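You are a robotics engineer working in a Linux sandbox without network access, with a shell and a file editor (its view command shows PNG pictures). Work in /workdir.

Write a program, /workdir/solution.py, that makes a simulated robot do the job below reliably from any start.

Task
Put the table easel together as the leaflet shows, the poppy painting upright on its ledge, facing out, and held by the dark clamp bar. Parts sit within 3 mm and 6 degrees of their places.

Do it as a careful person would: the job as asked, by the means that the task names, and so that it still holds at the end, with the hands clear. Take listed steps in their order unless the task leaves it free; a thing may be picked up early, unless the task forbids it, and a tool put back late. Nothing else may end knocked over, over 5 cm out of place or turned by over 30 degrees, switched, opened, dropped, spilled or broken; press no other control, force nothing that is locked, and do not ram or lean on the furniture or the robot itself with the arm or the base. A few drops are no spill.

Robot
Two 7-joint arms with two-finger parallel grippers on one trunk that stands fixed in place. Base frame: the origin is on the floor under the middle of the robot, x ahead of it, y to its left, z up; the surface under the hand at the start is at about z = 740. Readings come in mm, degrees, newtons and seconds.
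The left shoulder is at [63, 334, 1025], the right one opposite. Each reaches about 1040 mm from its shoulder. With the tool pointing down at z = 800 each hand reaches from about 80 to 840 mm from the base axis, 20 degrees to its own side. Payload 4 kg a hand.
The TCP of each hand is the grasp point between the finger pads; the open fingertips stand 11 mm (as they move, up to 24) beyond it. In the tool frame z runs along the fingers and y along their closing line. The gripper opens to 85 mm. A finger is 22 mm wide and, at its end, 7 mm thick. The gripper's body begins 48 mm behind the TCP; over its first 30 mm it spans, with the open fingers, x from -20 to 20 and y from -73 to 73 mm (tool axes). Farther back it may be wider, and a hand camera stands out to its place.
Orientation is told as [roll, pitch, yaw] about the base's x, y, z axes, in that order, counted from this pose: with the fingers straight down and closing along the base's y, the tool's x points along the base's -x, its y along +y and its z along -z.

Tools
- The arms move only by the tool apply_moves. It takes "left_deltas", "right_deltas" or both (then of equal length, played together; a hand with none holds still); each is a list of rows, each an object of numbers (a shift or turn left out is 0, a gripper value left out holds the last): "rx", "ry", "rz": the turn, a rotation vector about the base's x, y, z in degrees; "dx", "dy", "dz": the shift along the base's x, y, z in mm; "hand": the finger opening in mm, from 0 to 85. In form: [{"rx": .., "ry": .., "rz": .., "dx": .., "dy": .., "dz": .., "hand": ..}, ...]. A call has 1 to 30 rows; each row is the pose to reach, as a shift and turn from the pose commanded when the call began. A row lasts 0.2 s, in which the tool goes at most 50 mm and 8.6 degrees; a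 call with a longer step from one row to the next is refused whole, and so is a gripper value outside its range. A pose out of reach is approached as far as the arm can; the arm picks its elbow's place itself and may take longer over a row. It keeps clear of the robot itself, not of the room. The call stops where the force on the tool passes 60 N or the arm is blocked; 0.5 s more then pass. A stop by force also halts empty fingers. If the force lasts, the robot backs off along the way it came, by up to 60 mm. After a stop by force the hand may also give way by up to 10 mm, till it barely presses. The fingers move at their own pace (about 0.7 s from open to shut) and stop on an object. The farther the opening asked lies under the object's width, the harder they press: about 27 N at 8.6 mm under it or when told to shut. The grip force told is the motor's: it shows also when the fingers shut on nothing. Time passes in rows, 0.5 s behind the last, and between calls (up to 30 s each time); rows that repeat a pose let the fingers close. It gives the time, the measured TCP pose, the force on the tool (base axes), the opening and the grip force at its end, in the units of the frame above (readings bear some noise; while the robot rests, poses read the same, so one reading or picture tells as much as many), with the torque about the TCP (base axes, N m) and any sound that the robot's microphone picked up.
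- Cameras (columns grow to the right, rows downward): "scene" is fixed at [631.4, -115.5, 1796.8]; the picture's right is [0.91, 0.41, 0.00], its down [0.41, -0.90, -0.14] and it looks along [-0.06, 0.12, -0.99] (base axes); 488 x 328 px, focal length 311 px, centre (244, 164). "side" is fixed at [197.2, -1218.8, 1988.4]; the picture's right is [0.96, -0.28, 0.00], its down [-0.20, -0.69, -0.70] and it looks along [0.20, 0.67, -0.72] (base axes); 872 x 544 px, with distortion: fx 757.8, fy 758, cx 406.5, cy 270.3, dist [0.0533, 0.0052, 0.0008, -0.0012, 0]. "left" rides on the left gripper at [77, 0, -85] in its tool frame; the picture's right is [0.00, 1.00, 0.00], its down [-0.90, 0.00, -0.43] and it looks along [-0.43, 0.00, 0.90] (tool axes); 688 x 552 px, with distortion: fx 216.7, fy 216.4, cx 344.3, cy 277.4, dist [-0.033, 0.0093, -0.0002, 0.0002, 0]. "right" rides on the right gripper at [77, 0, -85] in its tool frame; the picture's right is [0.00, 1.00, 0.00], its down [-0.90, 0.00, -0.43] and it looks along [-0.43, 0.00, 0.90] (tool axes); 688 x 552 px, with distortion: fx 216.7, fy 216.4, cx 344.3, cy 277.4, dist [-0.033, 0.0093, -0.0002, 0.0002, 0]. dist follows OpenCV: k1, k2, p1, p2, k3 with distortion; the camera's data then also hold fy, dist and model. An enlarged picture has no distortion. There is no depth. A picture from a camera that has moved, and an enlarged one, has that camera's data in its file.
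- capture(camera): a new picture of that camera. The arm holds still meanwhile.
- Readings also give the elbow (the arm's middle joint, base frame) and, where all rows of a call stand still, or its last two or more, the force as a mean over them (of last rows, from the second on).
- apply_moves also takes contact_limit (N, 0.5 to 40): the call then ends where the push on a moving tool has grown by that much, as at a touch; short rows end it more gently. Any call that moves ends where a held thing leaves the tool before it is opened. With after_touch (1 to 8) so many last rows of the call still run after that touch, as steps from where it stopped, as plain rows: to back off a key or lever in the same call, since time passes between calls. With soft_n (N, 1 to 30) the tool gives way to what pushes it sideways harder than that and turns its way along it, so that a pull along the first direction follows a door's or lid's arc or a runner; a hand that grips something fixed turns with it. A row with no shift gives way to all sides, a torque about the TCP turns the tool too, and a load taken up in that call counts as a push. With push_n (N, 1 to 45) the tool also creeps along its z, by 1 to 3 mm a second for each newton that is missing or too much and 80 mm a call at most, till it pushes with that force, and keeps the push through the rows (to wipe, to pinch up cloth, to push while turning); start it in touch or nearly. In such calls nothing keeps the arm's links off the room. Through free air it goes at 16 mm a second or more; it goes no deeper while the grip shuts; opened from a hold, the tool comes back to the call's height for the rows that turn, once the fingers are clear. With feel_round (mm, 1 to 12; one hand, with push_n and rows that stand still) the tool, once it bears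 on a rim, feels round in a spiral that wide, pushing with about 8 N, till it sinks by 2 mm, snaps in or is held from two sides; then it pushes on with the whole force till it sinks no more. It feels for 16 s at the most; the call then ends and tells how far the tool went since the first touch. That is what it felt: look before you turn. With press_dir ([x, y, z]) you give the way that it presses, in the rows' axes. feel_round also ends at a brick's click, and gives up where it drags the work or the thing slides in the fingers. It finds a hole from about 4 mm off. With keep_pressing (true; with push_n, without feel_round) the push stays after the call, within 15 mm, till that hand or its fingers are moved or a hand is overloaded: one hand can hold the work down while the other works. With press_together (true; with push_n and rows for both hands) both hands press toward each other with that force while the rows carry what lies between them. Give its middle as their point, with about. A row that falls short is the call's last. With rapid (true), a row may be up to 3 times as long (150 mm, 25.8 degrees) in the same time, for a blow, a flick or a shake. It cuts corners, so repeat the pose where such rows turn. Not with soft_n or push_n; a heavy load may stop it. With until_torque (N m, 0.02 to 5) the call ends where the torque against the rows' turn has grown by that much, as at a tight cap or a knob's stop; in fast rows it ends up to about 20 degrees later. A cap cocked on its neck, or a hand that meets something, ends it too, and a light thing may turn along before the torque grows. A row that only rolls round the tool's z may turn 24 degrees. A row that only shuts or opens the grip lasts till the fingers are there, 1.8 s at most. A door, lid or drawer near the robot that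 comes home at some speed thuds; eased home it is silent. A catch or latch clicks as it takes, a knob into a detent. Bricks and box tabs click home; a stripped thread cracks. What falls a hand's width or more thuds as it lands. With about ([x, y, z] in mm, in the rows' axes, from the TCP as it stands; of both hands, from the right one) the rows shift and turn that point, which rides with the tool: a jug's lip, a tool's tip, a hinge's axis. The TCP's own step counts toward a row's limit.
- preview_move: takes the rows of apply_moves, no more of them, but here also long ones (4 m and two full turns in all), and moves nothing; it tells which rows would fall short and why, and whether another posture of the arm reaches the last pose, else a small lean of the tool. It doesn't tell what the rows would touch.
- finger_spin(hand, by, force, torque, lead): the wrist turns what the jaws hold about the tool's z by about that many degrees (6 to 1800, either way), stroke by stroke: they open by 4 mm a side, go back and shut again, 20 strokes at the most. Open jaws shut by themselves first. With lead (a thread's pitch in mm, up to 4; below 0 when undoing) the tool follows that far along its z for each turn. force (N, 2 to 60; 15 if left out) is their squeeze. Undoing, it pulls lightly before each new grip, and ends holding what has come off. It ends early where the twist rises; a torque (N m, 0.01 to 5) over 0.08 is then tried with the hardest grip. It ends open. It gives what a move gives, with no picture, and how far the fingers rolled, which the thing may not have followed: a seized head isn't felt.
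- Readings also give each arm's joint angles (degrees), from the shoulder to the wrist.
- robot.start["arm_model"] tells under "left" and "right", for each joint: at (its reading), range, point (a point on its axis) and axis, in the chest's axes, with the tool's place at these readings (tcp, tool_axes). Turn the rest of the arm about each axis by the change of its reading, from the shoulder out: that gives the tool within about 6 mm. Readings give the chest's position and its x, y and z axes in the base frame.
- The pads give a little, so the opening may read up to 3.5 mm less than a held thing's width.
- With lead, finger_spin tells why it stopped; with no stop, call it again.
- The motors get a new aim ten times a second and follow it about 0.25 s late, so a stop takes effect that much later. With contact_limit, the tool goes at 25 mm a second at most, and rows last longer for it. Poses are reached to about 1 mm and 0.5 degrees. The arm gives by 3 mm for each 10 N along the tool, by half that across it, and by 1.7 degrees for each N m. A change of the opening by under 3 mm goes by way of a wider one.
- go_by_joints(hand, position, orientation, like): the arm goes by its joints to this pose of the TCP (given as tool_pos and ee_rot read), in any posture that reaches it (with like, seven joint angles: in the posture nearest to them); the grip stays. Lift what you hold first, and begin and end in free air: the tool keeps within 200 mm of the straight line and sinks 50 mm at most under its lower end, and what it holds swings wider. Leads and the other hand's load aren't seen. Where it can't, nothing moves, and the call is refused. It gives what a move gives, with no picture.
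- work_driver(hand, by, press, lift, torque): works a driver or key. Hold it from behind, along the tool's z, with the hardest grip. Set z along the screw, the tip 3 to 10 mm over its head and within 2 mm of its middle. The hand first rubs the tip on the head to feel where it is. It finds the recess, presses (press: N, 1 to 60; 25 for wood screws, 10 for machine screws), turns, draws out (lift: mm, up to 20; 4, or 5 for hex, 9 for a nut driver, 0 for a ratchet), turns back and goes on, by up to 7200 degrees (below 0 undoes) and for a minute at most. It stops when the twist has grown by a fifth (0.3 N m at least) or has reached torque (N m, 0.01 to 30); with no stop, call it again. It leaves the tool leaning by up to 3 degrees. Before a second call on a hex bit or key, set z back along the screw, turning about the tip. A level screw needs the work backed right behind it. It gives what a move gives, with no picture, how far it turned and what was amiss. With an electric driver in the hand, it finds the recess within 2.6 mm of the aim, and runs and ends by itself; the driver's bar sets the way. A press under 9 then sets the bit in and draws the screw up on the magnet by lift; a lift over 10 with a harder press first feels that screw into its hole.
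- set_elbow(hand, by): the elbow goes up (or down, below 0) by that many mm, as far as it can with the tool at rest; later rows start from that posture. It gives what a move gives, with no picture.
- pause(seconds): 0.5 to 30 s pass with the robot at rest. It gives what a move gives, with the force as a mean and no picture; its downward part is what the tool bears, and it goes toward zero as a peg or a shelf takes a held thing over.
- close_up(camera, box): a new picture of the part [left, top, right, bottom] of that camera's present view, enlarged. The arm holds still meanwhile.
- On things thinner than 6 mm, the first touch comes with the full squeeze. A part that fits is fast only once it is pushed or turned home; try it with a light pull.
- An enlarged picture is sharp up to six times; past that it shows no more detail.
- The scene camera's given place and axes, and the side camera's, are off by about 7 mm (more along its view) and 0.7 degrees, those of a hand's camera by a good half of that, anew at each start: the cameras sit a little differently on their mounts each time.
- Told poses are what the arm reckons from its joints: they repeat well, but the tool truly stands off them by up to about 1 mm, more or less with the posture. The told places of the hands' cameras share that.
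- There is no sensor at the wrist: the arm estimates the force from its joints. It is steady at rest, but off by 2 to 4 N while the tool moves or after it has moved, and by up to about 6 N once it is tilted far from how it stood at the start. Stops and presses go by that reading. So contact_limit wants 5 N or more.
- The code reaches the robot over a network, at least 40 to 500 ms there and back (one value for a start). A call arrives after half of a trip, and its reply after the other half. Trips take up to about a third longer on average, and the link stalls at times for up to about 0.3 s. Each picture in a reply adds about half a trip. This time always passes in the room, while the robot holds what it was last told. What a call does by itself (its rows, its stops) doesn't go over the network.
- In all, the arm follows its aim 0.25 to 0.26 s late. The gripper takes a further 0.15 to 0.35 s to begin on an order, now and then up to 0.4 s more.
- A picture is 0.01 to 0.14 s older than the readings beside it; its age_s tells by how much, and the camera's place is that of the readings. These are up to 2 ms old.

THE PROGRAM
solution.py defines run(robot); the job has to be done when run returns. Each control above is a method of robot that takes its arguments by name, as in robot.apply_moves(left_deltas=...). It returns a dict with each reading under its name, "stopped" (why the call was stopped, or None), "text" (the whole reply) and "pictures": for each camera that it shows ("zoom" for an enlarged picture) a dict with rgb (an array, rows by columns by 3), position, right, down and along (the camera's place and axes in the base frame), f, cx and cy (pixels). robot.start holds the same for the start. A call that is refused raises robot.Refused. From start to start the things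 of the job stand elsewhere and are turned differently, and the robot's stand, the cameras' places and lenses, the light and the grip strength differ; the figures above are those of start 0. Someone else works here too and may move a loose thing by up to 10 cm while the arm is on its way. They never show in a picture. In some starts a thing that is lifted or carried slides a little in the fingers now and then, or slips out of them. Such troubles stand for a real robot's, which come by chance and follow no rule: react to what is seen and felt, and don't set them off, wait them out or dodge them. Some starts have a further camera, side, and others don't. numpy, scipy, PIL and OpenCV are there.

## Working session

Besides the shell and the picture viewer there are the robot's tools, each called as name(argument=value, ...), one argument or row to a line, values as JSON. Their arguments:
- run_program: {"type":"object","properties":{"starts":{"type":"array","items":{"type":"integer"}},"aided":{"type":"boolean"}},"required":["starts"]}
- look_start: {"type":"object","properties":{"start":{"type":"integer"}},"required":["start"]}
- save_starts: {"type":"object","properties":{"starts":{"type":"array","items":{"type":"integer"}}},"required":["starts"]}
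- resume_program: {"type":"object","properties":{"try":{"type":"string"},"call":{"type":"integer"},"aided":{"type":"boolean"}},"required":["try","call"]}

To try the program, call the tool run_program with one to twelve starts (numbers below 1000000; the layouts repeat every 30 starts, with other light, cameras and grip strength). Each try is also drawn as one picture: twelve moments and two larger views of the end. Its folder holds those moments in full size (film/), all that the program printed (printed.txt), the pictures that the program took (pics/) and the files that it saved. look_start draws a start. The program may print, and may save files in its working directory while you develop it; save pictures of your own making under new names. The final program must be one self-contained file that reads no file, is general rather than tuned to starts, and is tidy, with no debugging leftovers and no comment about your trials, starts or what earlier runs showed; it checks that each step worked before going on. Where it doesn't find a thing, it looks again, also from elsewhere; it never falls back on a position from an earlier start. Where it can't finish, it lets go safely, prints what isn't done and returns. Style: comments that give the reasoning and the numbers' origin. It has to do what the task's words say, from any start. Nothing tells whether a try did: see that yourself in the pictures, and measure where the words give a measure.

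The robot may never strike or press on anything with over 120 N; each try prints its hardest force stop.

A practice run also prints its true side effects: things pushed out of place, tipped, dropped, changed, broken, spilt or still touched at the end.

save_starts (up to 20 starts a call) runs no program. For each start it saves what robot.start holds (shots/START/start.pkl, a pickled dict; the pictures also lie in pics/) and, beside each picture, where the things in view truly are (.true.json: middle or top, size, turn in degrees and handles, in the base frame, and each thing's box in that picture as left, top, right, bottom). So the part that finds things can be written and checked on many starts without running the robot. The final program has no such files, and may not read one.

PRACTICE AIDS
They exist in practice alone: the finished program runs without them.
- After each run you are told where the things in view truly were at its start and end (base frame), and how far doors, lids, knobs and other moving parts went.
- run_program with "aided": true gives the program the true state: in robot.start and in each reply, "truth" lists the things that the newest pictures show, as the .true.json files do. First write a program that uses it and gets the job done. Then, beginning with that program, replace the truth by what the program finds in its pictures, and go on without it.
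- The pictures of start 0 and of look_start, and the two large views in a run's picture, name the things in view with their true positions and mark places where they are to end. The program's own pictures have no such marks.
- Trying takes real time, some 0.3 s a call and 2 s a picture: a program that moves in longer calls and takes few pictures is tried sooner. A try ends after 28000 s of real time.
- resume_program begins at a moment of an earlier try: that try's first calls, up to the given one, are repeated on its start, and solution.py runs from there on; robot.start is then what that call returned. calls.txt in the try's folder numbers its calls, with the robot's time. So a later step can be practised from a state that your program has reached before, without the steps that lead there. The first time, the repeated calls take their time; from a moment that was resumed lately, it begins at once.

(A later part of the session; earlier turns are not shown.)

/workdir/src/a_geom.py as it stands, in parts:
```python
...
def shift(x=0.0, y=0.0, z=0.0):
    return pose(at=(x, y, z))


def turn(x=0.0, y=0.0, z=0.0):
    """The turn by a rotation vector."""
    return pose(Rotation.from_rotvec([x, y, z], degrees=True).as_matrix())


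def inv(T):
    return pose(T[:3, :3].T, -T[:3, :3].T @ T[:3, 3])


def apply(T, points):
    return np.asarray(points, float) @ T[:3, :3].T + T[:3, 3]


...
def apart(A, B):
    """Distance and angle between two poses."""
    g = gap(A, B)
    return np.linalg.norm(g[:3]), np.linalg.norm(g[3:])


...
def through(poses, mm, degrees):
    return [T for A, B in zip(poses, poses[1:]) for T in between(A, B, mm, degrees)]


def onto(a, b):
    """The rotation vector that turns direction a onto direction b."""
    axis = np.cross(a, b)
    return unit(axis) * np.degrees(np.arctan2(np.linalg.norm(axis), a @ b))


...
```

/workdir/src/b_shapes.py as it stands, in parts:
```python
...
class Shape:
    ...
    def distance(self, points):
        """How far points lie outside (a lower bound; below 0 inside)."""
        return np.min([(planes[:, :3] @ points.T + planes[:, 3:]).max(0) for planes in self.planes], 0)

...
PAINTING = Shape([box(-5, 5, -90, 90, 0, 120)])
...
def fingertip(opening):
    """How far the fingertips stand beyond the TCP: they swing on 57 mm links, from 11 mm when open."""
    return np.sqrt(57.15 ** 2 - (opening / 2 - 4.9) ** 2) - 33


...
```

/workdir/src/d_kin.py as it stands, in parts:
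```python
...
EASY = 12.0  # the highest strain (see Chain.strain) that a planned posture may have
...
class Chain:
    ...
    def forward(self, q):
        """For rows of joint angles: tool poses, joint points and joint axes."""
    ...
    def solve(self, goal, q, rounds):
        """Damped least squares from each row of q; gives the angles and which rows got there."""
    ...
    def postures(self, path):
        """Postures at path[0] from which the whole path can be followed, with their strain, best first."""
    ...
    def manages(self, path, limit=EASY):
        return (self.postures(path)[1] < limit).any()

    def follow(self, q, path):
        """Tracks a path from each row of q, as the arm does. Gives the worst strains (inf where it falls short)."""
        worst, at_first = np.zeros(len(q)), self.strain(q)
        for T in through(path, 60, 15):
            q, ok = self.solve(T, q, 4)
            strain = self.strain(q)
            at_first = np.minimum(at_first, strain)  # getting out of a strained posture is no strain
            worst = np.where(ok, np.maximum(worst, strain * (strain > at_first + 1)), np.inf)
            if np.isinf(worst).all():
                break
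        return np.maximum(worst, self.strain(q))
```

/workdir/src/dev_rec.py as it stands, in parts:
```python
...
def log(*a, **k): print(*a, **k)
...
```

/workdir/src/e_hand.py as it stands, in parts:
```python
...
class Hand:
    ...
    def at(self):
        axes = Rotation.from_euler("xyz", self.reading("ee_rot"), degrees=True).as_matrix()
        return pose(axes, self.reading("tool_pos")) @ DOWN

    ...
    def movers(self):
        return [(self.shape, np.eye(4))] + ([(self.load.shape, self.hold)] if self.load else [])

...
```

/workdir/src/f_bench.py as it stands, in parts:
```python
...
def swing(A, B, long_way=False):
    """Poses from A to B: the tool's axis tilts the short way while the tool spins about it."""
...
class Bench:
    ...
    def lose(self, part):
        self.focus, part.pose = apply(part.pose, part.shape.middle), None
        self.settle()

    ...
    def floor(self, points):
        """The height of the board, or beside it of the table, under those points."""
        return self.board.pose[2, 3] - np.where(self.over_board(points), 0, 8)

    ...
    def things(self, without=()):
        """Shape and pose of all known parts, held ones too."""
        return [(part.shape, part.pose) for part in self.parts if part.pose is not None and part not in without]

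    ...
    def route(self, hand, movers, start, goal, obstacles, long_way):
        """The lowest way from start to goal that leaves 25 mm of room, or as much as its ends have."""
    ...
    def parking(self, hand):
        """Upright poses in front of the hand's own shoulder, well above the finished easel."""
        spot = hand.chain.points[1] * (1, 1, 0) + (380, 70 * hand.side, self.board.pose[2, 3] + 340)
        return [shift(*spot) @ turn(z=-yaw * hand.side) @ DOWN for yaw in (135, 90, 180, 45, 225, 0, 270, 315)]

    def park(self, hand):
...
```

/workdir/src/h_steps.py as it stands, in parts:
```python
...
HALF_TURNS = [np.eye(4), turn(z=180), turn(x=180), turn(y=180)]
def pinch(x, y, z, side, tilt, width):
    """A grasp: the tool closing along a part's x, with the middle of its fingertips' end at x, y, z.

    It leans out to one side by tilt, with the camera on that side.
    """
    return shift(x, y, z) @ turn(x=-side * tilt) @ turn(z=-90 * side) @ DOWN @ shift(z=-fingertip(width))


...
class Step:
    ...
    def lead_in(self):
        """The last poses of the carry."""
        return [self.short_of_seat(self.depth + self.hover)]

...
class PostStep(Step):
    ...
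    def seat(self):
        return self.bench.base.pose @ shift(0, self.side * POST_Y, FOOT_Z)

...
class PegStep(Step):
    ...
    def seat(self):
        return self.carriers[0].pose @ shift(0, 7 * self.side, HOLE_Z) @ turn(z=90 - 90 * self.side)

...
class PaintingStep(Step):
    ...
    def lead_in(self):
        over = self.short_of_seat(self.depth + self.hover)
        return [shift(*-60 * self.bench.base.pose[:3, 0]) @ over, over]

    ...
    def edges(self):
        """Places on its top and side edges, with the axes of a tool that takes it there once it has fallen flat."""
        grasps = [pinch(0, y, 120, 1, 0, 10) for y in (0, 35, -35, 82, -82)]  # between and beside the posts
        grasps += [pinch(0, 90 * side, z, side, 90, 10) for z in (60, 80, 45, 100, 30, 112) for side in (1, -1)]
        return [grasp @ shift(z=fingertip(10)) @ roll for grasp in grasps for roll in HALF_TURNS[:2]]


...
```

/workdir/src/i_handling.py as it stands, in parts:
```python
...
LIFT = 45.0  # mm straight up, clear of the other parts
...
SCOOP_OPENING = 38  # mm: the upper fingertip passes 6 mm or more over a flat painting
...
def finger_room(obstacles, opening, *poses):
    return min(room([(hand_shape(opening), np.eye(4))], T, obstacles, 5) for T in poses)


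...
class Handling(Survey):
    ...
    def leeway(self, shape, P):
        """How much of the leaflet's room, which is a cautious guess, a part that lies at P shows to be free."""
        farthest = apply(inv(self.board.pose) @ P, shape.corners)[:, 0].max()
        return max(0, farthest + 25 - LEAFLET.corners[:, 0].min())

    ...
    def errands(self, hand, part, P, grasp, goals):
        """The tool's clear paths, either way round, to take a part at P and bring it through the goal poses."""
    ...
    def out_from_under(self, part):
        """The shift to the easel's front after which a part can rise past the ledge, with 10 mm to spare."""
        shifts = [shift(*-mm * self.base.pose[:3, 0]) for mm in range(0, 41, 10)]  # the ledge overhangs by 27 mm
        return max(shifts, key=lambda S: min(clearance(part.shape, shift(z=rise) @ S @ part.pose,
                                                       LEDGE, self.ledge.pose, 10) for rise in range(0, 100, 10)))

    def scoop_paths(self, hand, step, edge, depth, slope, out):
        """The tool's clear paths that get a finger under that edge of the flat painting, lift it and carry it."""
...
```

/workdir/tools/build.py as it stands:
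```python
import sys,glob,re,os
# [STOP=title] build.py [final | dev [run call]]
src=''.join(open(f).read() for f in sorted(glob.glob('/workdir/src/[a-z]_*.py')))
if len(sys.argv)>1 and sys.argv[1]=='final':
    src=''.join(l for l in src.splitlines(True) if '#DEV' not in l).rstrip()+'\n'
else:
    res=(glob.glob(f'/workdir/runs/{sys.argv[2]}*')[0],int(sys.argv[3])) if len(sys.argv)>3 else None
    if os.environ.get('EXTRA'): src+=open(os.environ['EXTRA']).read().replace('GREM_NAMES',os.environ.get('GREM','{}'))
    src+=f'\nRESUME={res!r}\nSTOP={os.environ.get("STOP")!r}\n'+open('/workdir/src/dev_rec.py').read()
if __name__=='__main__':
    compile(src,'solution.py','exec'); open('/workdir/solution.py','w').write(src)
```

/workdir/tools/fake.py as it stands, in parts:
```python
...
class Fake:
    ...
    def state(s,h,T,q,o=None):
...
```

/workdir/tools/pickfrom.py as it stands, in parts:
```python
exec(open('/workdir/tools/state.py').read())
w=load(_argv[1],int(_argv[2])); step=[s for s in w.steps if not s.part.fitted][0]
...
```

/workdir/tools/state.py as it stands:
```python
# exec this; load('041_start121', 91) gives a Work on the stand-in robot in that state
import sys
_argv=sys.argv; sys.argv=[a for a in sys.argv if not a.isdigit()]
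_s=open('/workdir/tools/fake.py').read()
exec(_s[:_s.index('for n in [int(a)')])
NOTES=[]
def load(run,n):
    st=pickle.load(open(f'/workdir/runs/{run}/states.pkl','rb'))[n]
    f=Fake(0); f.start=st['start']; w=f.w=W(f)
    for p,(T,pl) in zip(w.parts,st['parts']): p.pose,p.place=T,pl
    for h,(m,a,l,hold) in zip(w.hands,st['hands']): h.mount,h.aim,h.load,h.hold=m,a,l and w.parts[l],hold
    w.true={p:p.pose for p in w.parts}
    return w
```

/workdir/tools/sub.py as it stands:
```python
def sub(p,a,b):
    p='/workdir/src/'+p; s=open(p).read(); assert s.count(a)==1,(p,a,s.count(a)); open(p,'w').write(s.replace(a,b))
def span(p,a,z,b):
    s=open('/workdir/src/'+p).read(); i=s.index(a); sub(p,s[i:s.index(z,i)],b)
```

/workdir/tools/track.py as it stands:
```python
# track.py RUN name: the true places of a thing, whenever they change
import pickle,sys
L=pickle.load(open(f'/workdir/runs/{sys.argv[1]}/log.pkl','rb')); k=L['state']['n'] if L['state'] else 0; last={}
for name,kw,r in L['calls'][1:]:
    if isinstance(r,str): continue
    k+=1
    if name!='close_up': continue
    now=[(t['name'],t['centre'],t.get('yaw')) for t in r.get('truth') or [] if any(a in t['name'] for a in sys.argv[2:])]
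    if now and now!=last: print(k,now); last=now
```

```bash
cd /workdir && export OMP_NUM_THREADS=1; awk '/^INSPECT ledge/{f=1} f' runs/054_start178/dev.txt | grep -vE "\] (base|post|ledge|peg) |cand|framed" | head -60 | cut -c1-190; python3 tools/track.py 054_start178 painting
```

```text
INSPECT ledge 233 (array([ 0.29,  0.14, -0.39,  0.05, -2.44, -0.19]), np.True_)
CHECKPOINT 233 cpu 191
   #235 t=434.4 r apply [453.3, -189.2, 967.7] [0.2, -35.0, -30.2] F [-0.6, 0.2, 0.3] o 85.1 0.1 J [11, 18, -40, 117, 58, 57, 63] 
front painting [ 516.16 -225.54  808.47] [-0.07 -0.04  0.05] (1.0, 269) err [ 1.16 -0.54  0.47]
poppies 0.3218825145997939 70.2572038420491
   #238 t=438.3 l apply [442.5, 404.7, 1087.0] [-0.2, 0.0, -134.8] F [-0.1, 0.2, -0.6] o 73.6 0.1 J [40, 18, 70, 88, -16, 85, -14] 
   #239 t=439.9 l apply [442.5, 404.6, 1087.0] [-0.2, 0.0, -134.8] F [-0.1, 0.5, 0.0] o 85.1 0.0 J [40, 18, 70, 88, -16, 85, -14] 
   #241 t=448.7 r apply [511.3, -243.2, 930.9] [-5.8, -11.5, 107.6] F [1.2, 0.6, 0.1] o 24.1 0.1 J [-2, 25, -7, 98, -11, 54, -70] 
   #242 t=450.5 r apply [516.4, -247.2, 927.4] [0.0, -15.2, 90.1] F [0.3, 1.0, 0.6] o 24.1 0.0 J [-2, 27, -3, 95, -16, 57, -81] 
grasp painting 3 6 4
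pick painting [ 515.43 -225.32  808.51] [-0.21 -0.13  0.05] (0.92, 199) err [ 0.43 -0.32  0.51]
   #244 t=452.6 r apply [515.7, -242.9, 913.2] [0.1, -15.2, 90.2] F [0.2, 0.2, 0.6] o 24.1 0.0 J [-1, 28, -3, 97, -16, 55, -81] 
   #245 t=455.4 r apply [514.9, -231.7, 870.1] [0.1, -15.2, 90.1] F [-1.6, -1.1, 1.2] o 24.1 0.1 J [-1, 32, -5, 100, -16, 48, -81] {'contact_limit': 10}
   #246 t=457.2 r apply [514.9, -231.7, 870.2] [0.1, -15.2, 89.7] F [-0.2, -1.2, 1.4] o 10.0 25.9 J [-1, 32, -5, 100, -16, 47, -81] 
   #247 t=459.4 r apply [515.7, -231.8, 914.9] [0.0, -15.2, 89.7] F [-0.9, 1.6, -1.7] o 10.0 25.5 J [-1, 28, -4, 97, -16, 54, -84] 
   #249 t=462.0 r apply [515.0, -231.2, 1047.9] [0.1, -15.2, 89.6] F [0.1, -0.2, 1.5] o 0.0 20.9 J [0, 20, -3, 82, -14, 76, -89]  stopped in row 9 (right hand): the held thing left the tool;
The painting: it slipped out of the fingers.
   #250 t=463.8 r apply [515.1, -231.3, 1047.9] [0.0, -15.2, 89.6] F [0.0, 0.3, 1.2] o 10.0 0.1 J [0, 20, -3, 82, -14, 76, -89] 
   #251 t=466.0 r apply [514.8, -246.7, 1105.6] [0.0, -15.2, 89.6] F [-0.3, 0.6, 0.3] o 10.0 0.2 J [-1, 19, -2, 73, -14, 86, -90] 
   #253 t=468.5 r apply [431.7, -148.1, 1054.7] [-0.1, 0.3, 90.0] F [-1.4, -1.1, 0.1] o 10.0 0.1 J [21, 14, -5, 87, 1, 77, -117] 
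   #256 t=471.5 r apply [598.4, -147.9, 1054.1] [-0.2, 0.0, 90.1] F [-2.0, 2.5, -0.4] o 10.0 0.1 J [17, 37, -2, 52, 1, 90, -109] 
board [470.8   14.6  748.05] 0.84 681
found painting [ 515.21 -227.38  808.83] [-0.06 -0.03  0.03] (0.98, 540) err [ 0.21 -0.38  0.83]
review base [474.75  15.55 766.55] [0.45 0.17 0.2 ] (0.89, 175) err [ 0.75 -0.45 -0.45]
review clamp bar [532.42 269.92 763.79] [ 0.19 -0.22  0.06] (0.0, 0) err [ 0.42 -0.08  0.79]
review top rail [308.25 -21.08 752.2 ] [-20.86  -1.29 171.79] (0.91, 256) err [ 0.25 -0.08  0.2 ]
CHECKPOINT 257 cpu 206
   #259 t=485.9 r apply [341.5, -150.8, 908.4] [-7.0, 0.1, 90.3] F [0.0, 0.6, 0.3] o 10.0 0.1 J [30, 11, -6, 123, 8, 39, -132] 
front painting [ 515.43 -226.94  808.8 ] [-0.09 -0.17  0.04] (1.0, 243) err [0.43 0.06 0.8 ]
poppies 0.32085194091377534 70.28907922912205
   #262 t=490.7 r apply [514.6, -248.7, 927.1] [-0.3, -14.7, 90.0] F [-0.1, -0.7, 0.8] o 24.1 0.0 J [-6, 27, -9, 96, -12, 56, -85] 
grasp painting 3 6 4
pick painting [ 515.06 -227.31  808.57] [-0.23 -0.13  0.05] (0.94, 193) err [ 0.06 -0.31  0.57]
   #264 t=492.3 r apply [515.3, -245.0, 913.1] [-0.3, -14.7, 90.1] F [-0.9, 1.5, 0.3] o 24.1 0.1 J [-5, 28, -9, 97, -12, 54, -84] 
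   #265 t=494.9 r apply [514.6, -232.7, 869.8] [-0.3, -14.7, 90.1] F [-0.1, 0.6, 0.9] o 24.1 0.2 J [-3, 32, -9, 100, -13, 47, -84] {'contact_limit': 10}
   #266 t=496.5 r apply [514.6, -232.8, 869.9] [-0.3, -14.7, 90.1] F [0.0, 1.2, 1.2] o 10.0 25.7 J [-3, 32, -9, 100, -13, 47, -84] 
   #267 t=498.7 r apply [515.1, -233.0, 914.7] [-0.3, -14.7, 90.1] F [-1.3, 1.2, -1.5] o 10.0 26.0 J [-4, 28, -10, 97, -12, 53, -87] 
   #269 t=502.9 r apply [454.2, -106.8, 1159.9] [5.0, -14.6, 88.7] F [-2.3, 0.7, 0.3] o 0.0 21.0 J [11, 18, -11, 65, -11, 95, -114]  heard: thud stopped in row 17 (right hand): the held thin
The painting: it slipped out of the fingers.
   #270 t=504.5 r apply [454.7, -107.9, 1160.1] [5.0, -14.6, 88.6] F [-1.1, 0.4, 1.0] o 10.0 0.1 J [11, 18, -11, 65, -11, 95, -114] 
   #271 t=506.7 r apply [459.8, -123.1, 1217.5] [5.0, -14.6, 88.6] F [-2.1, 2.3, 0.9] o 10.0 0.1 J [11, 20, -10, 51, -12, 106, -115] 
   #273 t=509.5 r apply [366.5, -24.8, 1054.8] [0.0, 0.1, 90.2] F [-1.0, 0.4, 0.0] o 10.0 0.0 J [35, 18, -13, 83, 4, 78, -138] 
   #276 t=512.5 r apply [533.0, -25.5, 1055.6] [0.0, 0.1, 90.2] F [-0.7, 0.9, 0.3] o 10.0 0.1 J [28, 36, -10, 53, 6, 90, -126] 
   #277 t=513.5 r apply [532.3, -23.2, 1054.6] [0.0, 0.1, 89.7] F [-0.6, 0.0, -0.5] o 10.0 0.0 J [28, 36, -10, 53, 6, 90, -126] 
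board [470.37  14.58 748.05] 0.87 554
found painting [ 437.67 -200.62  759.28] [ 5.08 89.72  2.02] (1.0, 487) err [ 0.67 -1.62 -0.72]
review base [474.64  15.36 766.66] [ 0.49 -0.1   0.22] (0.92, 208) err [ 0.64 -0.64 -0.34]
review clamp bar [532.42 269.92 763.79] [ 0.19 -0.22  0.06] (0.0, 0) err [ 0.42 -0.08  0.79]
review top rail [307.94 -20.78 751.97] [-20.89  -0.91 172.06] (0.99, 440) err [-0.06  0.22 -0.03]
CHECKPOINT 278 cpu 238
   #280 t=546.9 r apply [287.7, -123.2, 886.5] [-0.1, -0.1, 89.8] F [-0.3, 1.0, 1.3] o 10.0 0.0 J [31, 14, -13, 124, 5, 41, -137] 
front painting [ 437.79 -199.22  760.16] [ 4.7  89.95  1.69] (0.92, 320) err [ 0.79 -0.22  0.16]
poppies 0.0 None
   #283 t=550.3 r apply [287.8, -123.2, 886.7] [-0.1, -0.1, 89.8] F [-0.4, 1.1, 1.5] o 10.0 0.1 J [31, 14, -13, 124, 5, 41, -137] 
front painting [ 437.79 -199.27  760.22] [-124.28   -2.33  124.29] (0.93, 320) err [ 0.79 -0.27  0.22]
poppies 0.0 None
   #286 t=554.3 r apply [442.4, -404.7, 1086.9] [-0.1, 0.0, 89.7] F [-0.6, 1.4, 0.6] o 10.0 0.0 J [-5, 10, 7, 87, -1, 82, -77] 
   #287 t=556.7 r apply [442.4, -404.7, 1087.1] [-0.1, 0.0, 89.8] F [-0.4, 0.8, 0.6] o 84.7 0.1 J [-5, 10, 7, 87, -1, 82, -77] 
scoop right [0. 0. 0.] 15 0 None False
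scoop right [0. 0. 0.] 10 0 None False
6 [('poppy painting', [515.0, -225.0, 808.0], -90.0)]
254 [('poppy painting', [515.0, -227.0, 808.0], -90.0)]
274 [('poppy painting', [437.0, -199.0, 760.0], -92.0)]
```

```bash
cd /workdir && export OMP_NUM_THREADS=1; grep -E "scoop|aside|grasp painting" runs/054_start178/dev.txt | tail -24 | cut -c1-100 | head -14; cat > /tmp/t.py <<'E'
exec(open('/workdir/tools/state.py').read())
w=load('054_start178',278); step=[s for s in w.steps if not s.part.fitted][0]
for h in w.hands: w.park(h)
middle = shift(*PAINTING.middle)
poses = [w.painting.pose @ middle @ half @ inv(middle) for half in HALF_TURNS]
step.part.pose=min([P for P in poses if P[2,0]>0.5],key=lambda P: apart(P,w.base.pose)[1])
print(step.part.pose)
part=step.part
for hand in w.hands:
  obstacles=w.obstacles(hand,[part])
  out=w.out_from_under(step.part)
  for depth in (10,):
    for slope,edge in itertools.product((35,),step.edges()[::2]):
        E, grasp = part.pose @ edge, edge @ shift(z=depth - fingertip(10))
        up, tilt = np.sign(E[2, 1]), max(0, slope + np.degrees(np.arcsin(E[2, 2])))
        before, under = (E @ shift(0, -5 * up, mm) @ turn(x=up * tilt)
                         @ shift(0, up * SCOOP_OPENING / 2, depth - fingertip(SCOOP_OPENING)) for mm in (-depth - 7, 3))
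        above, drawn = shift(z=LIFT) @ before, shift(z=8) @ out @ under
        lifted = shift(z=np.ptp(PAINTING.corners @ edge[:3, 2]) * (E - under)[2, 2]) @ out @ under
        print(hand.name,edge[:3,3],E[:3,3].round(),up,np.array([finger_room(obstacles,38,T) for T in (before,under,drawn,above,lifted)]).round(1), round(finger_room(obstacles, 20, step.seat() @ grasp),1), hand.chain.postures([above,before,under,drawn,lifted])[1][:1], len(list(w.errands(hand, part, lifted @ inv(grasp), grasp, step.lead_in() + [step.seat()]))))
E
python3 /tmp/t.py; ls runs/054_start178/pics | tail -8
```

```text
grasp painting 3 6 4
grasp painting 3 6 4
scoop right [0. 0. 0.] 15 0 None False
scoop right [0. 0. 0.] 10 0 None False
scoop right [0. 0. 0.] 7 0 None False
scoop right [0. 0. 0.] 5 0 None False
scoop right [0. 0. 0.] 3.5 0 None False
scoop left [0. 0. 0.] 15 0 None False
scoop left [0. 0. 0.] 10 0 None False
scoop left [0. 0. 0.] 7 0 None False
scoop left [0. 0. 0.] 5 0 None False
scoop left [0. 0. 0.] 3.5 0 None False
scoop right [0. 0. 0.] 15 0 None False
scoop right [0. 0. 0.] 10 0 None False
[[  -0.01    0.03   -1.    497.63]
 [  -0.08    1.      0.03 -202.67]
 [   1.      0.08   -0.    759.43]
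 [   0.      0.      0.      1.  ]]
right [  0.   0. 120.] [ 378. -199.  759.] 1.0 [-3.9 -4.   2.   5.   5. ] 5 [] 2
right [  0.  35. 120.] [ 379. -164.  762.] 1.0 [-3.3 -3.6 -2.1  5.   5. ] -0.2 [] 2
right [  0. -35. 120.] [ 377. -233.  756.] 1.0 [-3.8 -3.9 -0.8  5.   5. ] 0.6 [] 2
right [  0.  82. 120.] [ 380. -117.  766.] 1.0 [-0.3  0.5  5.   5.   5. ] -2.0 [] 2
right [  0. -82. 120.] [ 375. -280.  753.] 1.0 [-4.5 -4.5 -4.   5.   5. ] -2.7 [] 2
right [ 0. 90. 60.] [ 441. -111.  766.] 1.0 [-31.8 -33.8 -34.  -32.1 -28.9] 5 [6.09] 2
right [  0. -90.  60.] [ 435. -290.  752.] -1.0 [-5.8 -4.2 -4.   5.   5. ] 5 [0.21] 2
right [ 0. 90. 80.] [ 421. -110.  766.] 1.0 [-26.2 -27.2 -21.2 -13.7 -10.5] 5 [5.78] 2
right [  0. -90.  80.] [ 415. -290.  752.] -1.0 [-5.8 -4.3 -3.9  5.   5. ] 5 [0.18] 2
right [ 0. 90. 45.] [ 456. -111.  766.] 1.0 [-45.7 -47.6 -47.8 -45.9 -42.8] 5 [6.35] 2
right [  0. -90.  45.] [ 450. -291.  752.] -1.0 [-5.8 -4.2 -4.   5.   5. ] 5 [0.23] 2
right [  0.  90. 100.] [ 401. -110.  766.] 1.0 [-15.8 -15.7 -14.3  -3.5 -14.2] 5 [5.53] 0
right [  0. -90. 100.] [ 395. -289.  752.] -1.0 [-5.9 -4.3 -3.8  5.   5. ] 5 [0.27] 2
right [ 0. 90. 30.] [ 471. -112.  766.] 1.0 [-41.3 -43.2 -43.4 -41.5 -48.2] 1.7 [6.66] 2
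right [  0. -90.  30.] [ 465. -291.  752.] -1.0 [-5.7 -4.1 -4.   5.   5. ] 1.7 [0.26] 1
right [  0.  90. 112.] [ 389. -109.  766.] 1.0 [-19.2 -19.  -15.1  -6.9  -8.8] 5 [5.4] 0
right [  0. -90. 112.] [ 383. -289.  752.] -1.0 [-5.9 -4.3 -3.8  5.   5. ] 5 [0.42] 1
left [  0.   0. 120.] [ 378. -199.  759.] 1.0 [-3.9 -4.   2.   5.   5. ] 5 [5.93] 2
left [  0.  35. 120.] [ 379. -164.  762.] 1.0 [-3.3 -3.6 -2.1  5.   5. ] -0.2 [6.92] 2
left [  0. -35. 120.] [ 377. -233.  756.] 1.0 [-3.8 -3.9 -0.8  5.   5. ] 0.6 [6.63] 2
left [  0.  82. 120.] [ 380. -117.  766.] 1.0 [-0.3  0.5  5.   5.   5. ] -2.0 [6.29] 1
left [  0. -82. 120.] [ 375. -280.  753.] 1.0 [-4.5 -4.5 -4.   5.   5. ] -2.7 [8.03] 2
left [ 0. 90. 60.] [ 441. -111.  766.] 1.0 [-31.8 -33.8 -34.  -32.1 -28.9] 5 [0.51] 2
left [  0. -90.  60.] [ 435. -290.  752.] -1.0 [-5.8 -4.2 -4.   5.   5. ] 5 [] 0
left [ 0. 90. 80.] [ 421. -110.  766.] 1.0 [-26.2 -27.2 -21.2 -13.7 -10.5] 5 [11.38] 2
left [  0. -90.  80.] [ 415. -290.  752.] -1.0 [-5.8 -4.3 -3.9  5.   5. ] 5 [] 0
left [ 0. 90. 45.] [ 456. -111.  766.] 1.0 [-45.7 -47.6 -47.8 -45.9 -42.8] 5 [0.51] 2
left [  0. -90.  45.] [ 450. -291.  752.] -1.0 [-5.8 -4.2 -4.   5.   5. ] 5 [] 0
left [  0.  90. 100.] [ 401. -110.  766.] 1.0 [-15.8 -15.7 -14.3  -3.5 -14.2] 5 [] 2
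left [  0. -90. 100.] [ 395. -289.  752.] -1.0 [-5.9 -4.3 -3.8  5.   5. ] 5 [] 0
left [ 0. 90. 30.] [ 471. -112.  766.] 1.0 [-41.3 -43.2 -43.4 -41.5 -48.2] 1.7 [0.53] 2
left [  0. -90.  30.] [ 465. -291.  752.] -1.0 [-5.7 -4.1 -4.   5.   5. ] 1.7 [] 0
left [  0.  90. 112.] [ 389. -109.  766.] 1.0 [-19.2 -19.  -15.1  -6.9  -8.8] 5 [] 0
left [  0. -90. 112.] [ 383. -289.  752.] -1.0 [-5.9 -4.3 -3.8  5.   5. ] 5 [] 0
327_zoom.json
327_zoom.png
330_zoom.json
330_zoom.png
334_zoom.json
334_zoom.png
337_zoom.json
337_zoom.png
```

```bash
cd /workdir && export OMP_NUM_THREADS=1; cat src/a_geom.py; cat > /tmp/t2.py <<'E'
exec(open('/workdir/tools/state.py').read())
w=load('054_start176',287)
L=pickle.load(open('/workdir/runs/054_start176/log.pkl','rb'))
r=[c[2] for c in L['calls'] if isinstance(c[2],dict) and 'clock' in c[2]][-1]
h=w.hands[0]; h.readings.update(r); h.aim=h.at
print(h.at[:3,3], h.joints, h.chain.forward(h.joints)[0][0][:3,3], h.chain.low, h.chain.high)
w.lose(w.painting)
for T in w.parking(h)[:3]:
    way=swing(h.at,T); print(h.chain.follow(h.joints,way+[T]), w.route(h,h.movers(),h.at,T,w.obstacles(h),False) is not None)
    rt=w.route(h,h.movers(),h.at,T,w.obstacles(h),False); print([P[:3,3].round() for P in rt], h.chain.follow(h.joints,rt+[T]))
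    q=h.joints
    for P in through(rt,60,15)[:3]:
        q,ok=h.chain.solve(P,q,4); print(P[:3,3],q,ok,h.chain.forward(q)[0][0][:3,3])
E
python3 /tmp/t2.py
```

```text
"""Puts the table easel together in the leaflet's order: posts, pegs, ledge, painting, clamp bar, top rail.

The joints have a few tenths of a mm of play, while a camera's told place is off by several mm. So the
hand cameras are first calibrated on the easel's base, and each held part is measured in the same pictures
as its joint. Parts are found by fitting their shapes to the edges in the pictures. They go in by feel,
as the base stands loose, and each is looked at once it is let go. After a setback (a slip, a part that
was moved, a catch) the program finds out anew how things stand and goes on from there.
"""

import collections
import contextlib
import functools
import itertools

import cv2
import numpy as np
from scipy.spatial import ConvexHull
from scipy.spatial.transform import Rotation
from scipy.stats import qmc

# ---------------------------------------------------------------------------
# Poses: 4x4 matrices in mm; angles in degrees
# ---------------------------------------------------------------------------


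def unit(v):
    v = np.asarray(v, float)
    return v / np.maximum(np.linalg.norm(v, axis=-1, keepdims=True), 1e-12)


def pose(axes=np.eye(3), at=(0, 0, 0)):
    T = np.eye(4)
    T[:3, :3], T[:3, 3] = axes, at
    return T


def shift(x=0.0, y=0.0, z=0.0):
    return pose(at=(x, y, z))


def turn(x=0.0, y=0.0, z=0.0):
    """The turn by a rotation vector."""
    return pose(Rotation.from_rotvec([x, y, z], degrees=True).as_matrix())


def inv(T):
    return pose(T[:3, :3].T, -T[:3, :3].T @ T[:3, 3])


def apply(T, points):
    return np.asarray(points, float) @ T[:3, :3].T + T[:3, 3]


def rotvec(R):
    return Rotation.from_matrix(R).as_rotvec(degrees=True)


def gap(A, B):
    """Shift and rotation vector (base axes) that lead from pose A to pose B."""
    return np.r_[B[:3, 3] - A[:3, 3], rotvec(B[:3, :3] @ A[:3, :3].T)]


def apart(A, B):
    """Distance and angle between two poses."""
    g = gap(A, B)
    return np.linalg.norm(g[:3]), np.linalg.norm(g[3:])


def moved(A, g):
    """The inverse of gap()."""
    return pose(turn(*g[3:])[:3, :3] @ A[:3, :3], A[:3, 3] + g[:3])


def between(A, B, mm, degrees):
    """Poses from A (left out) to B, in equal steps no longer than given."""
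    dist, angle = apart(A, B)
    n = int(max(1, np.ceil(dist / mm), np.ceil(angle / degrees)))
    g = gap(A, B)
    return [moved(A, g * i / n) for i in range(1, n + 1)]


def through(poses, mm, degrees):
    return [T for A, B in zip(poses, poses[1:]) for T in between(A, B, mm, degrees)]


def onto(a, b):
    """The rotation vector that turns direction a onto direction b."""
    axis = np.cross(a, b)
    return unit(axis) * np.degrees(np.arctan2(np.linalg.norm(axis), a @ b))


X, Y, Z = np.eye(3)
DOWN = pose(np.diag([-1.0, 1.0, -1.0]))  # the tool at roll = pitch = yaw = 0


[ 579.5 -173.2 1217.1] [[   3.4   39.4  -24.2   20.7    1.   117.6 -111.3]] [ 579.33 -173.01 1217.31] [-175. -126. -175.    2. -175. -117. -175.] [175. 126. 175. 145. 175. 117. 175.]
[0.] True
[array([ 580., -173., 1217.]), array([ 580., -173., 1217.]), array([ 511., -289., 1153.]), array([ 443., -404., 1088.]), array([ 443., -404., 1088.])] [inf]
[ 579.5 -173.2 1217.1] [[   3.41   39.39  -24.16   20.74    1.04  117.   -111.36]] [False] [ 582.34 -172.13 1217.37]
[ 556.8  -211.68 1195.65] [[  -4.08   31.91  -26.12   39.13    1.42  108.74 -100.14]] [ True] [ 556.8  -211.68 1195.65]
[ 534.1  -250.17 1174.2 ] [[-10.7   26.64 -27.73  51.86   2.27 102.6  -88.74]] [ True] [ 534.1  -250.17 1174.2 ]
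[0.] True
[array([ 580., -173., 1217.]), array([ 580., -173., 1217.]), array([ 443., -404., 1088.]), array([ 443., -404., 1088.])] [inf]
[ 579.5 -173.2 1217.1] [[   3.41   39.39  -24.16   20.74    1.04  117.   -111.36]] [False] [ 582.34 -172.13 1217.37]
[ 552.26 -219.38 1191.36] [[  -5.2    30.27  -25.42   42.57    0.93  106.81 -106.5 ]] [ True] [ 552.26 -219.38 1191.36]
[ 525.02 -265.56 1165.61] [[ -11.99   24.19  -25.48   56.66    1.31   99.99 -101.14]] [ True] [ 525.02 -265.56 1165.61]
[0.] True
[array([ 580., -173., 1217.]), array([ 580., -173., 1217.]), array([ 545., -231., 1185.]), array([ 511., -289., 1153.]), array([ 477., -346., 1121.]), array([ 443., -404., 1088.]), array([ 443., -404., 1088.])] [inf]
[ 579.5 -173.2 1217.1] [[   3.41   39.39  -24.16   20.74    1.04  117.   -111.36]] [False] [ 582.34 -172.13 1217.37]
[ 562.48 -202.06 1201.01] [[ -2.6   33.43 -26.34  35.52   1.66 110.36 -97.51]] [ True] [ 562.47 -202.06 1201.01]
[ 545.45 -230.92 1184.92] [[ -8.28  29.01 -28.67  46.4    2.67 104.96 -83.71]] [ True] [ 545.45 -230.93 1184.92]
```

```bash
cd /workdir && export OMP_NUM_THREADS=1; python3 - <<'E'
exec(open('tools/sub.py').read())
sub('d_kin.py','''        for T in through(path, 60, 15):
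            q, ok = self.solve(T, q, 4)
''','''        for T in through(path, 60, 15):
            q, ok = self.solve(T, q, 4)
            ok |= np.allclose(T, path[0])  # there it is, even if a joint reads a little past its limit
''')
E
python3 /tmp/t2.py | sed -n 2,3p | cut -c1-50,150-; cat > tools/flat.py <<'E'
# flat.py seed n: how many of the painting's likely fallen poses can be scooped
exec(open('/workdir/tools/state.py').read())
if os.environ.get('PATCH'): exec(open(os.environ['PATCH']).read())
rng=np.random.default_rng(int(_argv[1])); res=[]
runs=sorted(glob.glob('/workdir/runs/053_*'))
def rest(w,xy,yaw,down):
    B=w.board.pose
    gx,gy=np.meshgrid(np.linspace(-60,60,41),np.linspace(-90,90,61)); loc=np.c_[gx.ravel(),gy.ravel(),0*gx.ravel()]
    F=B@shift(*xy)@turn(z=yaw); pts=apply(F,loc); h=w.floor(pts)
    for s,T in w.things([w.painting]):
        for z in np.arange(0.5,40,1.0):
            p=pts+(0,0,z); ins=s.distance(apply(inv(T),p))<0
            h=np.where(ins,B[2,3]+z+.5,h)
    h=h-B[2,3]
    hull=ConvexHull(np.vstack([np.c_[loc[:,:2],h],[0,0,-500]])); eq=hull.equations; eq=eq[eq[:,2]>0.3]
    e=eq[np.argmin(-eq[:,3]/eq[:,2])]
    return F@shift(z=-e[3]/e[2])@turn(*onto(Z,e[:3]))@shift(z=5)@turn(y=-90 if down else 90)@shift(*-PAINTING.middle),h.max()
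for i in range(int(_argv[2])):
    run=runs[rng.integers(len(runs))].split('/')[-1]
    st=pickle.load(open(f'/workdir/runs/{run}/states.pkl','rb'))
    n=min(k for k in st if st[k]['parts'][2][1] is not None)
    w=load(run,n); step=w.steps[5]
    for h in w.hands: w.park(h)
    while True:
        down=rng.random()<.5; xy=(rng.uniform(-130,110),rng.uniform(-290,0)); yaw=rng.normal(0,20)
        P,hm=rest(w,xy,yaw,down)
        if hm<35: break
    w.painting.pose=P; out=w.out_from_under(w.painting); got=None; t0=time.time()
    for depth,lb,h in itertools.product((15,10,7,5,3.5),sorted({0,w.leeway(PAINTING,P)}),w.hands):
        w.leaflet_back=lb
        if any(h.chain.manages(p,1.5*EASY) for slope,edge in itertools.product((35,45),step.edges()) for p,g in w.scoop_paths(h,step,edge,depth,slope,out)): got=depth; break
    print(i,run[-3:],np.round(xy),round(yaw),'down' if down else 'up',hm,got,round(time.time()-t0),flush=True); res.append(got)
print(collections.Counter(res))
E
cat > /tmp/pe.py <<'E'
def edges(self):
    places = [(0, 120, 0), (30, 120, 0), (40, 120, -15), *((90, z, 90) for z in (60, 80, 45, 100, 30)), (80, 120, 15), (90, 106, 60)]
    return [pinch(0, y * side, z, side, tilt, 10) @ shift(z=fingertip(10)) @ roll for y, z, tilt in places for side in (1, -1)[:1+bool(y)] for roll in HALF_TURNS[:2]]
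PaintingStep.edges=edges
E
(timeout 560 python3 tools/flat.py 1 60 > /tmp/f0.txt & PATCH=/tmp/pe.py timeout 560 python3 tools/flat.py 1 60 > /tmp/f1.txt; wait); paste /tmp/f0.txt <(awk '{print $(NF-1)}' /tmp/f1.txt) | grep -vP " 15 \d+\t15$"; tail -1 /tmp/f1.txt
```

```text
[0.] True
[array([ 580., -173., 1217.]), array([ 580., -173.] [0.]
7 163 [ 101. -246.] 24 up 14.0 None 10	None
15 157 [ -42. -258.] -25 down 26.0 5 4	5
16 159 [ -79. -252.] -1 down 8.0 5 2	5
20 155 [  -5. -200.] 5 up 26.0 None 4	None
24 160 [ -99. -225.] 22 down 23.0 5 3	7
25 159 [  14. -207.] -13 up 26.0 10 1	15
28 159 [-92. -14.] -7 up 26.0 None 30	None
30 160 [ -88. -234.] 10 down 23.0 10 1	10
41 166 [ -91. -283.] -13 up 8.0 5 3	5
43 166 [ -90. -210.] -16 down 8.0 7 2	7
44 160 [-117. -178.] -6 up 26.0 10 3	15
50 160 [  -6. -202.] -11 up 26.0 None 5	None
51 157 [  70. -275.] 17 down 18.0 10 3	10
55 159 [ -64. -207.] -4 down 8.0 10 2	7
56 163 [ -89. -112.] 8 up 26.0 15 1	10
59 159 [  79. -233.] 35 up 14.0 None 10	None
Counter({15: 45, None: 5, 10: 5, 5: 4, 7: 1})	10:
Counter({15: 46, None: 5, 5: 3, 7: 3, 10: 3})
```

```bash
cd /workdir && export OMP_NUM_THREADS=1; python3 - <<'E'
exec(open('tools/sub.py').read())
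sub('h_steps.py','''        grasps = [pinch(0, y, 120, 1, 0, 10) for y in (0, 35, -35, 82, -82)]  # between and beside the posts
        grasps += [pinch(0, 90 * side, z, side, 90, 10) for z in (60, 80, 45, 100, 30, 112) for side in (1, -1)]
''','''        # On the top edge, the fingers have to pass between or beside the posts, and close by they lean away from them.
        places = [(30, 120, 0), (40, 120, -15), *((90, z, 90) for z in (60, 80, 45, 100, 30)),
                  (80, 120, 15), (90, 106, 60), (90, 112, 90)]
        grasps = [pinch(0, 0, 120, 1, 0, 10)]
        grasps += [pinch(0, y * side, z, side, tilt, 10) for y, z, tilt in places for side in (1, -1)]
''')
E
python3 tools/build.py dev 054_start178 278;  awk '/^INSPECT ledge/{f=1} f' runs/054_start177/dev.txt | grep -vE "\] (base|post|ledge|peg) |cand|framed|review" | grep -A22 "^scoop" | head -44 | cut -c1-170
```

```text
scoop right [0. 0. 0.] 15 0 None False
scoop right [0. 0. 0.] 10 0 None False
   #264 t=529.6 r apply [652.3, -379.5, 830.0] [-55.1, -8.5, -179.6] F [1.4, 0.4, -1.1] o 38.0 0.0 J [-34, 77, -28, 39, -19, 93, 19] 
scoop right [0. 0. 0.] 7 8 2 (array([   0.  , -107.15,   30.  ]), array([-0.09,  0.82, -0.57]))
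   #265 t=532.3 r apply [651.7, -378.9, 785.6] [-55.1, -8.5, -179.6] F [-0.8, 0.4, 0.1] o 38.0 0.0 J [-33, 81, -28, 38, -19, 91, 22] {'contact_limit': 10}
   #266 t=534.0 r apply [651.3, -361.8, 785.3] [-55.1, -8.5, -179.6] F [0.9, 0.1, -2.0] o 38.4 0.3 J [-33, 80, -28, 42, -19, 88, 22] 
   #267 t=535.9 r apply [651.2, -362.0, 785.4] [-55.4, -8.4, -179.5] F [1.7, -0.7, -1.8] o 13.7 35.6 J [-33, 80, -28, 42, -19, 88, 22] 
   #268 t=539.7 r apply [651.7, -362.3, 886.5] [-54.9, -8.5, -179.6] F [1.2, 0.7, -3.0] o 10.1 35.4 J [-33, 71, -29, 42, -21, 93, 16] 
   #269 t=541.0 r apply [651.6, -362.2, 886.2] [-54.9, -8.6, -179.6] F [1.2, 0.7, -3.3] o 10.1 36.3 J [-33, 71, -29, 42, -21, 93, 16] 
   #270 t=543.3 r apply [651.5, -362.5, 931.9] [-54.9, -8.5, -179.6] F [0.8, 0.0, -2.3] o 10.1 36.3 J [-33, 68, -30, 41, -22, 97, 13] 
   #272 t=550.5 r apply [485.3, -141.5, 1130.5] [-90.3, 80.4, -179.9] F [1.6, 1.6, -1.2] o 10.1 35.7 J [-55, 59, -71, 103, -44, 56, 107] 
   #273 t=553.6 r apply [485.1, -141.8, 904.8] [-90.1, 80.4, -179.8] F [1.6, 0.2, -1.5] o 10.1 35.5 J [-50, 84, -57, 102, -31, 49, 126] 
   #275 t=557.7 l apply [404.5, 75.1, 900.7] [17.1, -0.3, -154.9] F [2.3, 0.9, -0.8] o 85.1 0.0 J [28, 18, 0, 117, -19, 31, -38] 
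  moved [ 0.37 -0.75  3.1   0.76  0.21 -0.38] painting [491.68 -38.41 942.63] [ 3.73 10.2  -0.72] (0.61, 251) err [ 5.68 -4.41  4.63]
The painting: the painting isn't to be seen where it should be.
   #280 t=566.2 l apply [444.3, 397.4, 1089.3] [0.2, -0.2, -135.0] F [0.1, 1.6, 0.2] o 85.1 0.0 J [4, 10, 18, 87, -3, 83, -30] 
   #282 t=573.2 r apply [599.0, -337.9, 1149.8] [-55.1, -8.6, -179.6] F [1.3, 1.4, -2.3] o 10.1 35.7 J [-35, 51, -35, 38, -28, 109, -3] 
   #283 t=576.3 r apply [651.9, -362.1, 931.5] [-55.1, -8.6, -179.6] F [0.4, 1.4, -1.4] o 10.1 35.6 J [-33, 68, -30, 41, -22, 97, 12] 
   #284 t=579.0 r apply [652.1, -362.0, 886.8] [-55.1, -8.6, -179.6] F [1.7, 0.6, -1.3] o 10.1 36.0 J [-33, 71, -29, 42, -21, 94, 16] {'contact_limit': 10}
   #285 t=580.7 r apply [652.1, -362.1, 886.9] [-55.1, -8.6, -179.6] F [1.6, 1.0, -0.8] o 20.3 0.7 J [-33, 71, -29, 42, -21, 94, 16] 
   #286 t=583.0 r apply [657.5, -411.4, 920.8] [-55.1, -8.6, -179.6] F [1.1, 0.7, 0.0] o 20.3 0.0 J [-33, 74, -29, 27, -21, 106, 12] 
   #288 t=587.8 r apply [589.2, -350.9, 1056.1] [0.0, 0.3, -90.0] F [0.0, -0.7, 0.5] o 20.3 0.1 J [-20, 35, -37, 61, 20, 88, 78] 
   #291 t=590.8 r apply [700.4, -350.5, 1063.5] [-0.1, 0.3, -90.0] F [1.1, 0.1, 0.4] o 20.3 0.1 J [-5, 57, -30, 13, 26, 111, 87] 
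board [569.45 -33.7  749.09] 0.97 447
found painting [ 670.89 -280.73  762.42] [ 2.   98.76 -1.94] (0.9, 560) err [-0.11  1.27  1.42]
CHECKPOINT 292 cpu 173
--
scoop right [0. 0. 0.] 15 0 None False
   #300 t=635.2 r apply [640.3, -386.5, 829.6] [-54.7, -8.7, 177.4] F [0.3, 0.2, -0.5] o 38.0 0.1 J [-36, 73, -25, 47, -23, 88, 21] 
scoop right [0. 0. 0.] 10 8 2 (array([   0.  , -104.15,   30.  ]), array([-0.05,  0.82, -0.57]))
   #301 t=637.9 r apply [640.4, -386.3, 784.5] [-54.7, -8.7, 177.4] F [1.0, 0.4, 0.9] o 38.0 0.0 J [-35, 77, -24, 46, -22, 86, 24] {'contact_limit': 10}
   #302 t=639.8 r apply [641.5, -366.4, 784.4] [-54.7, -8.7, 177.4] F [-0.1, 0.2, -0.7] o 38.0 0.2 J [-34, 76, -25, 49, -23, 83, 23] 
   #303 t=641.5 r apply [641.6, -366.7, 784.8] [-55.8, -8.3, 177.5] F [0.5, -0.7, 1.2] o 16.0 36.0 J [-35, 77, -25, 49, -23, 84, 24] 
   #304 t=645.4 r apply [641.2, -366.5, 886.0] [-54.9, -8.6, 177.4] F [1.0, 0.0, -2.3] o 10.1 35.2 J [-35, 67, -26, 50, -25, 89, 18] 
   #305 t=646.6 r apply [641.2, -366.5, 885.7] [-54.9, -8.6, 177.4] F [1.0, 0.2, -2.3] o 10.1 35.3 J [-35, 68, -26, 50, -25, 89, 18] 
   #306 t=648.9 r apply [641.1, -366.8, 931.4] [-54.9, -8.6, 177.4] F [1.0, 1.6, -1.2] o 10.1 36.0 J [-35, 64, -27, 49, -26, 92, 15] 
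   #308 t=656.1 r apply [485.1, -137.3, 1138.1] [-89.9, 80.5, -179.4] F [1.4, 0.2, -0.9] o 10.1 36.0 J [-53, 54, -67, 103, -49, 60, 111] 
   #309 t=659.2 r apply [485.5, -137.6, 904.0] [-89.2, 80.5, -178.8] F [2.5, 0.6, -1.4] o 10.1 36.0 J [-48, 81, -53, 102, -37, 51, 131] 
   #311 t=663.3 l apply [404.4, 76.3, 900.0] [17.0, -0.1, -155.3] F [2.4, 3.9, 1.2] o 85.1 0.1 J [27, 18, -2, 117, -18, 31, -39] 
  moved [-0.2   0.3   0.59 -0.1  -0.04 -0.07] painting [488.59 -34.23 936.55] [2.15 9.67 0.89] (0.99, 268) err [-0.41 -0.23  0.55]
  rel [-59.92   2.4   42.84   2.21   0.29   0.46]
   #315 t=667.9 r apply [545.4, -138.2, 881.3] [-76.4, 80.4, -166.6] F [1.7, 2.0, -1.3] o 10.1 35.7 J [-42, 82, -51, 90, -36, 56, 126] 
  moved [-0.09  0.18  0.36  0.03 -0.08  0.03] painting [549.89 -34.05 909.75] [-0.42  9.24  0.  ] (1.0, 295) err [-0.11 -0.05  0.75]
  rel [ 1.47  0.21 16.09 -0.42 -0.39 -0.17]
```

resume_program(
  try="054_start178",
  call=278,
  aided=true,
)

```text
start 178: the program ran to its end; ended at 886 s after 183 calls; force stops 0; side effects: none; picture: runs/055_start178/film.png
truly, at the start (base frame, mm): easel post middle [370.0, 269.0, 763.0], turned 94.0 degrees; easel peg middle [365.0, 66.0, 755.0], turned -164.0 degrees; easel post middle [370.0, -239.0, 763.0], turned 87.0 degrees; easel peg middle [365.0, -36.0, 755.0], turned -164.0 degrees; easel ledge middle [442.0, 270.0, 770.0], turned -90.0 degrees; poppy painting middle [515.0, -225.0, 808.0], turned -90.0 degrees; dark clamp bar middle [532.0, 270.0, 763.0], turned -90.0 degrees; easel top rail middle [308.0, -21.0, 752.0], turned 83.0 degrees; easel base middle [475.0, 15.0, 767.0], turned -90.0 degrees; table easel drawing board middle [470.0, 15.0, 751.0], turned -90.0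 degrees; table easel leaflet middle [744.0, 66.0, 873.0], turned -90.0 degrees
truly, at the end (base frame, mm): easel post middle [473.0, 75.0, 881.0], turned 90.0 degrees; easel peg middle [474.0, 84.0, 813.0], turned 167.0 degrees; easel post middle [473.0, -45.0, 881.0], turned 90.0 degrees; easel peg middle [474.0, -54.0, 813.0], turned 14.0 degrees; easel ledge middle [458.0, 15.0, 834.0], turned -90.0 degrees; poppy painting middle [447.0, 14.0, 893.0], turned -90.0 degrees; dark clamp bar middle [466.0, 15.0, 960.0], turned -90.0 degrees; easel top rail middle [472.0, 14.0, 999.0], turned -90.0 degrees
The painting: it has slid too far in the fingers.
The clamp bar: the fingers shut to 0 mm, not 44.
The easel is together and has been checked.
cpu 105 real 477
```

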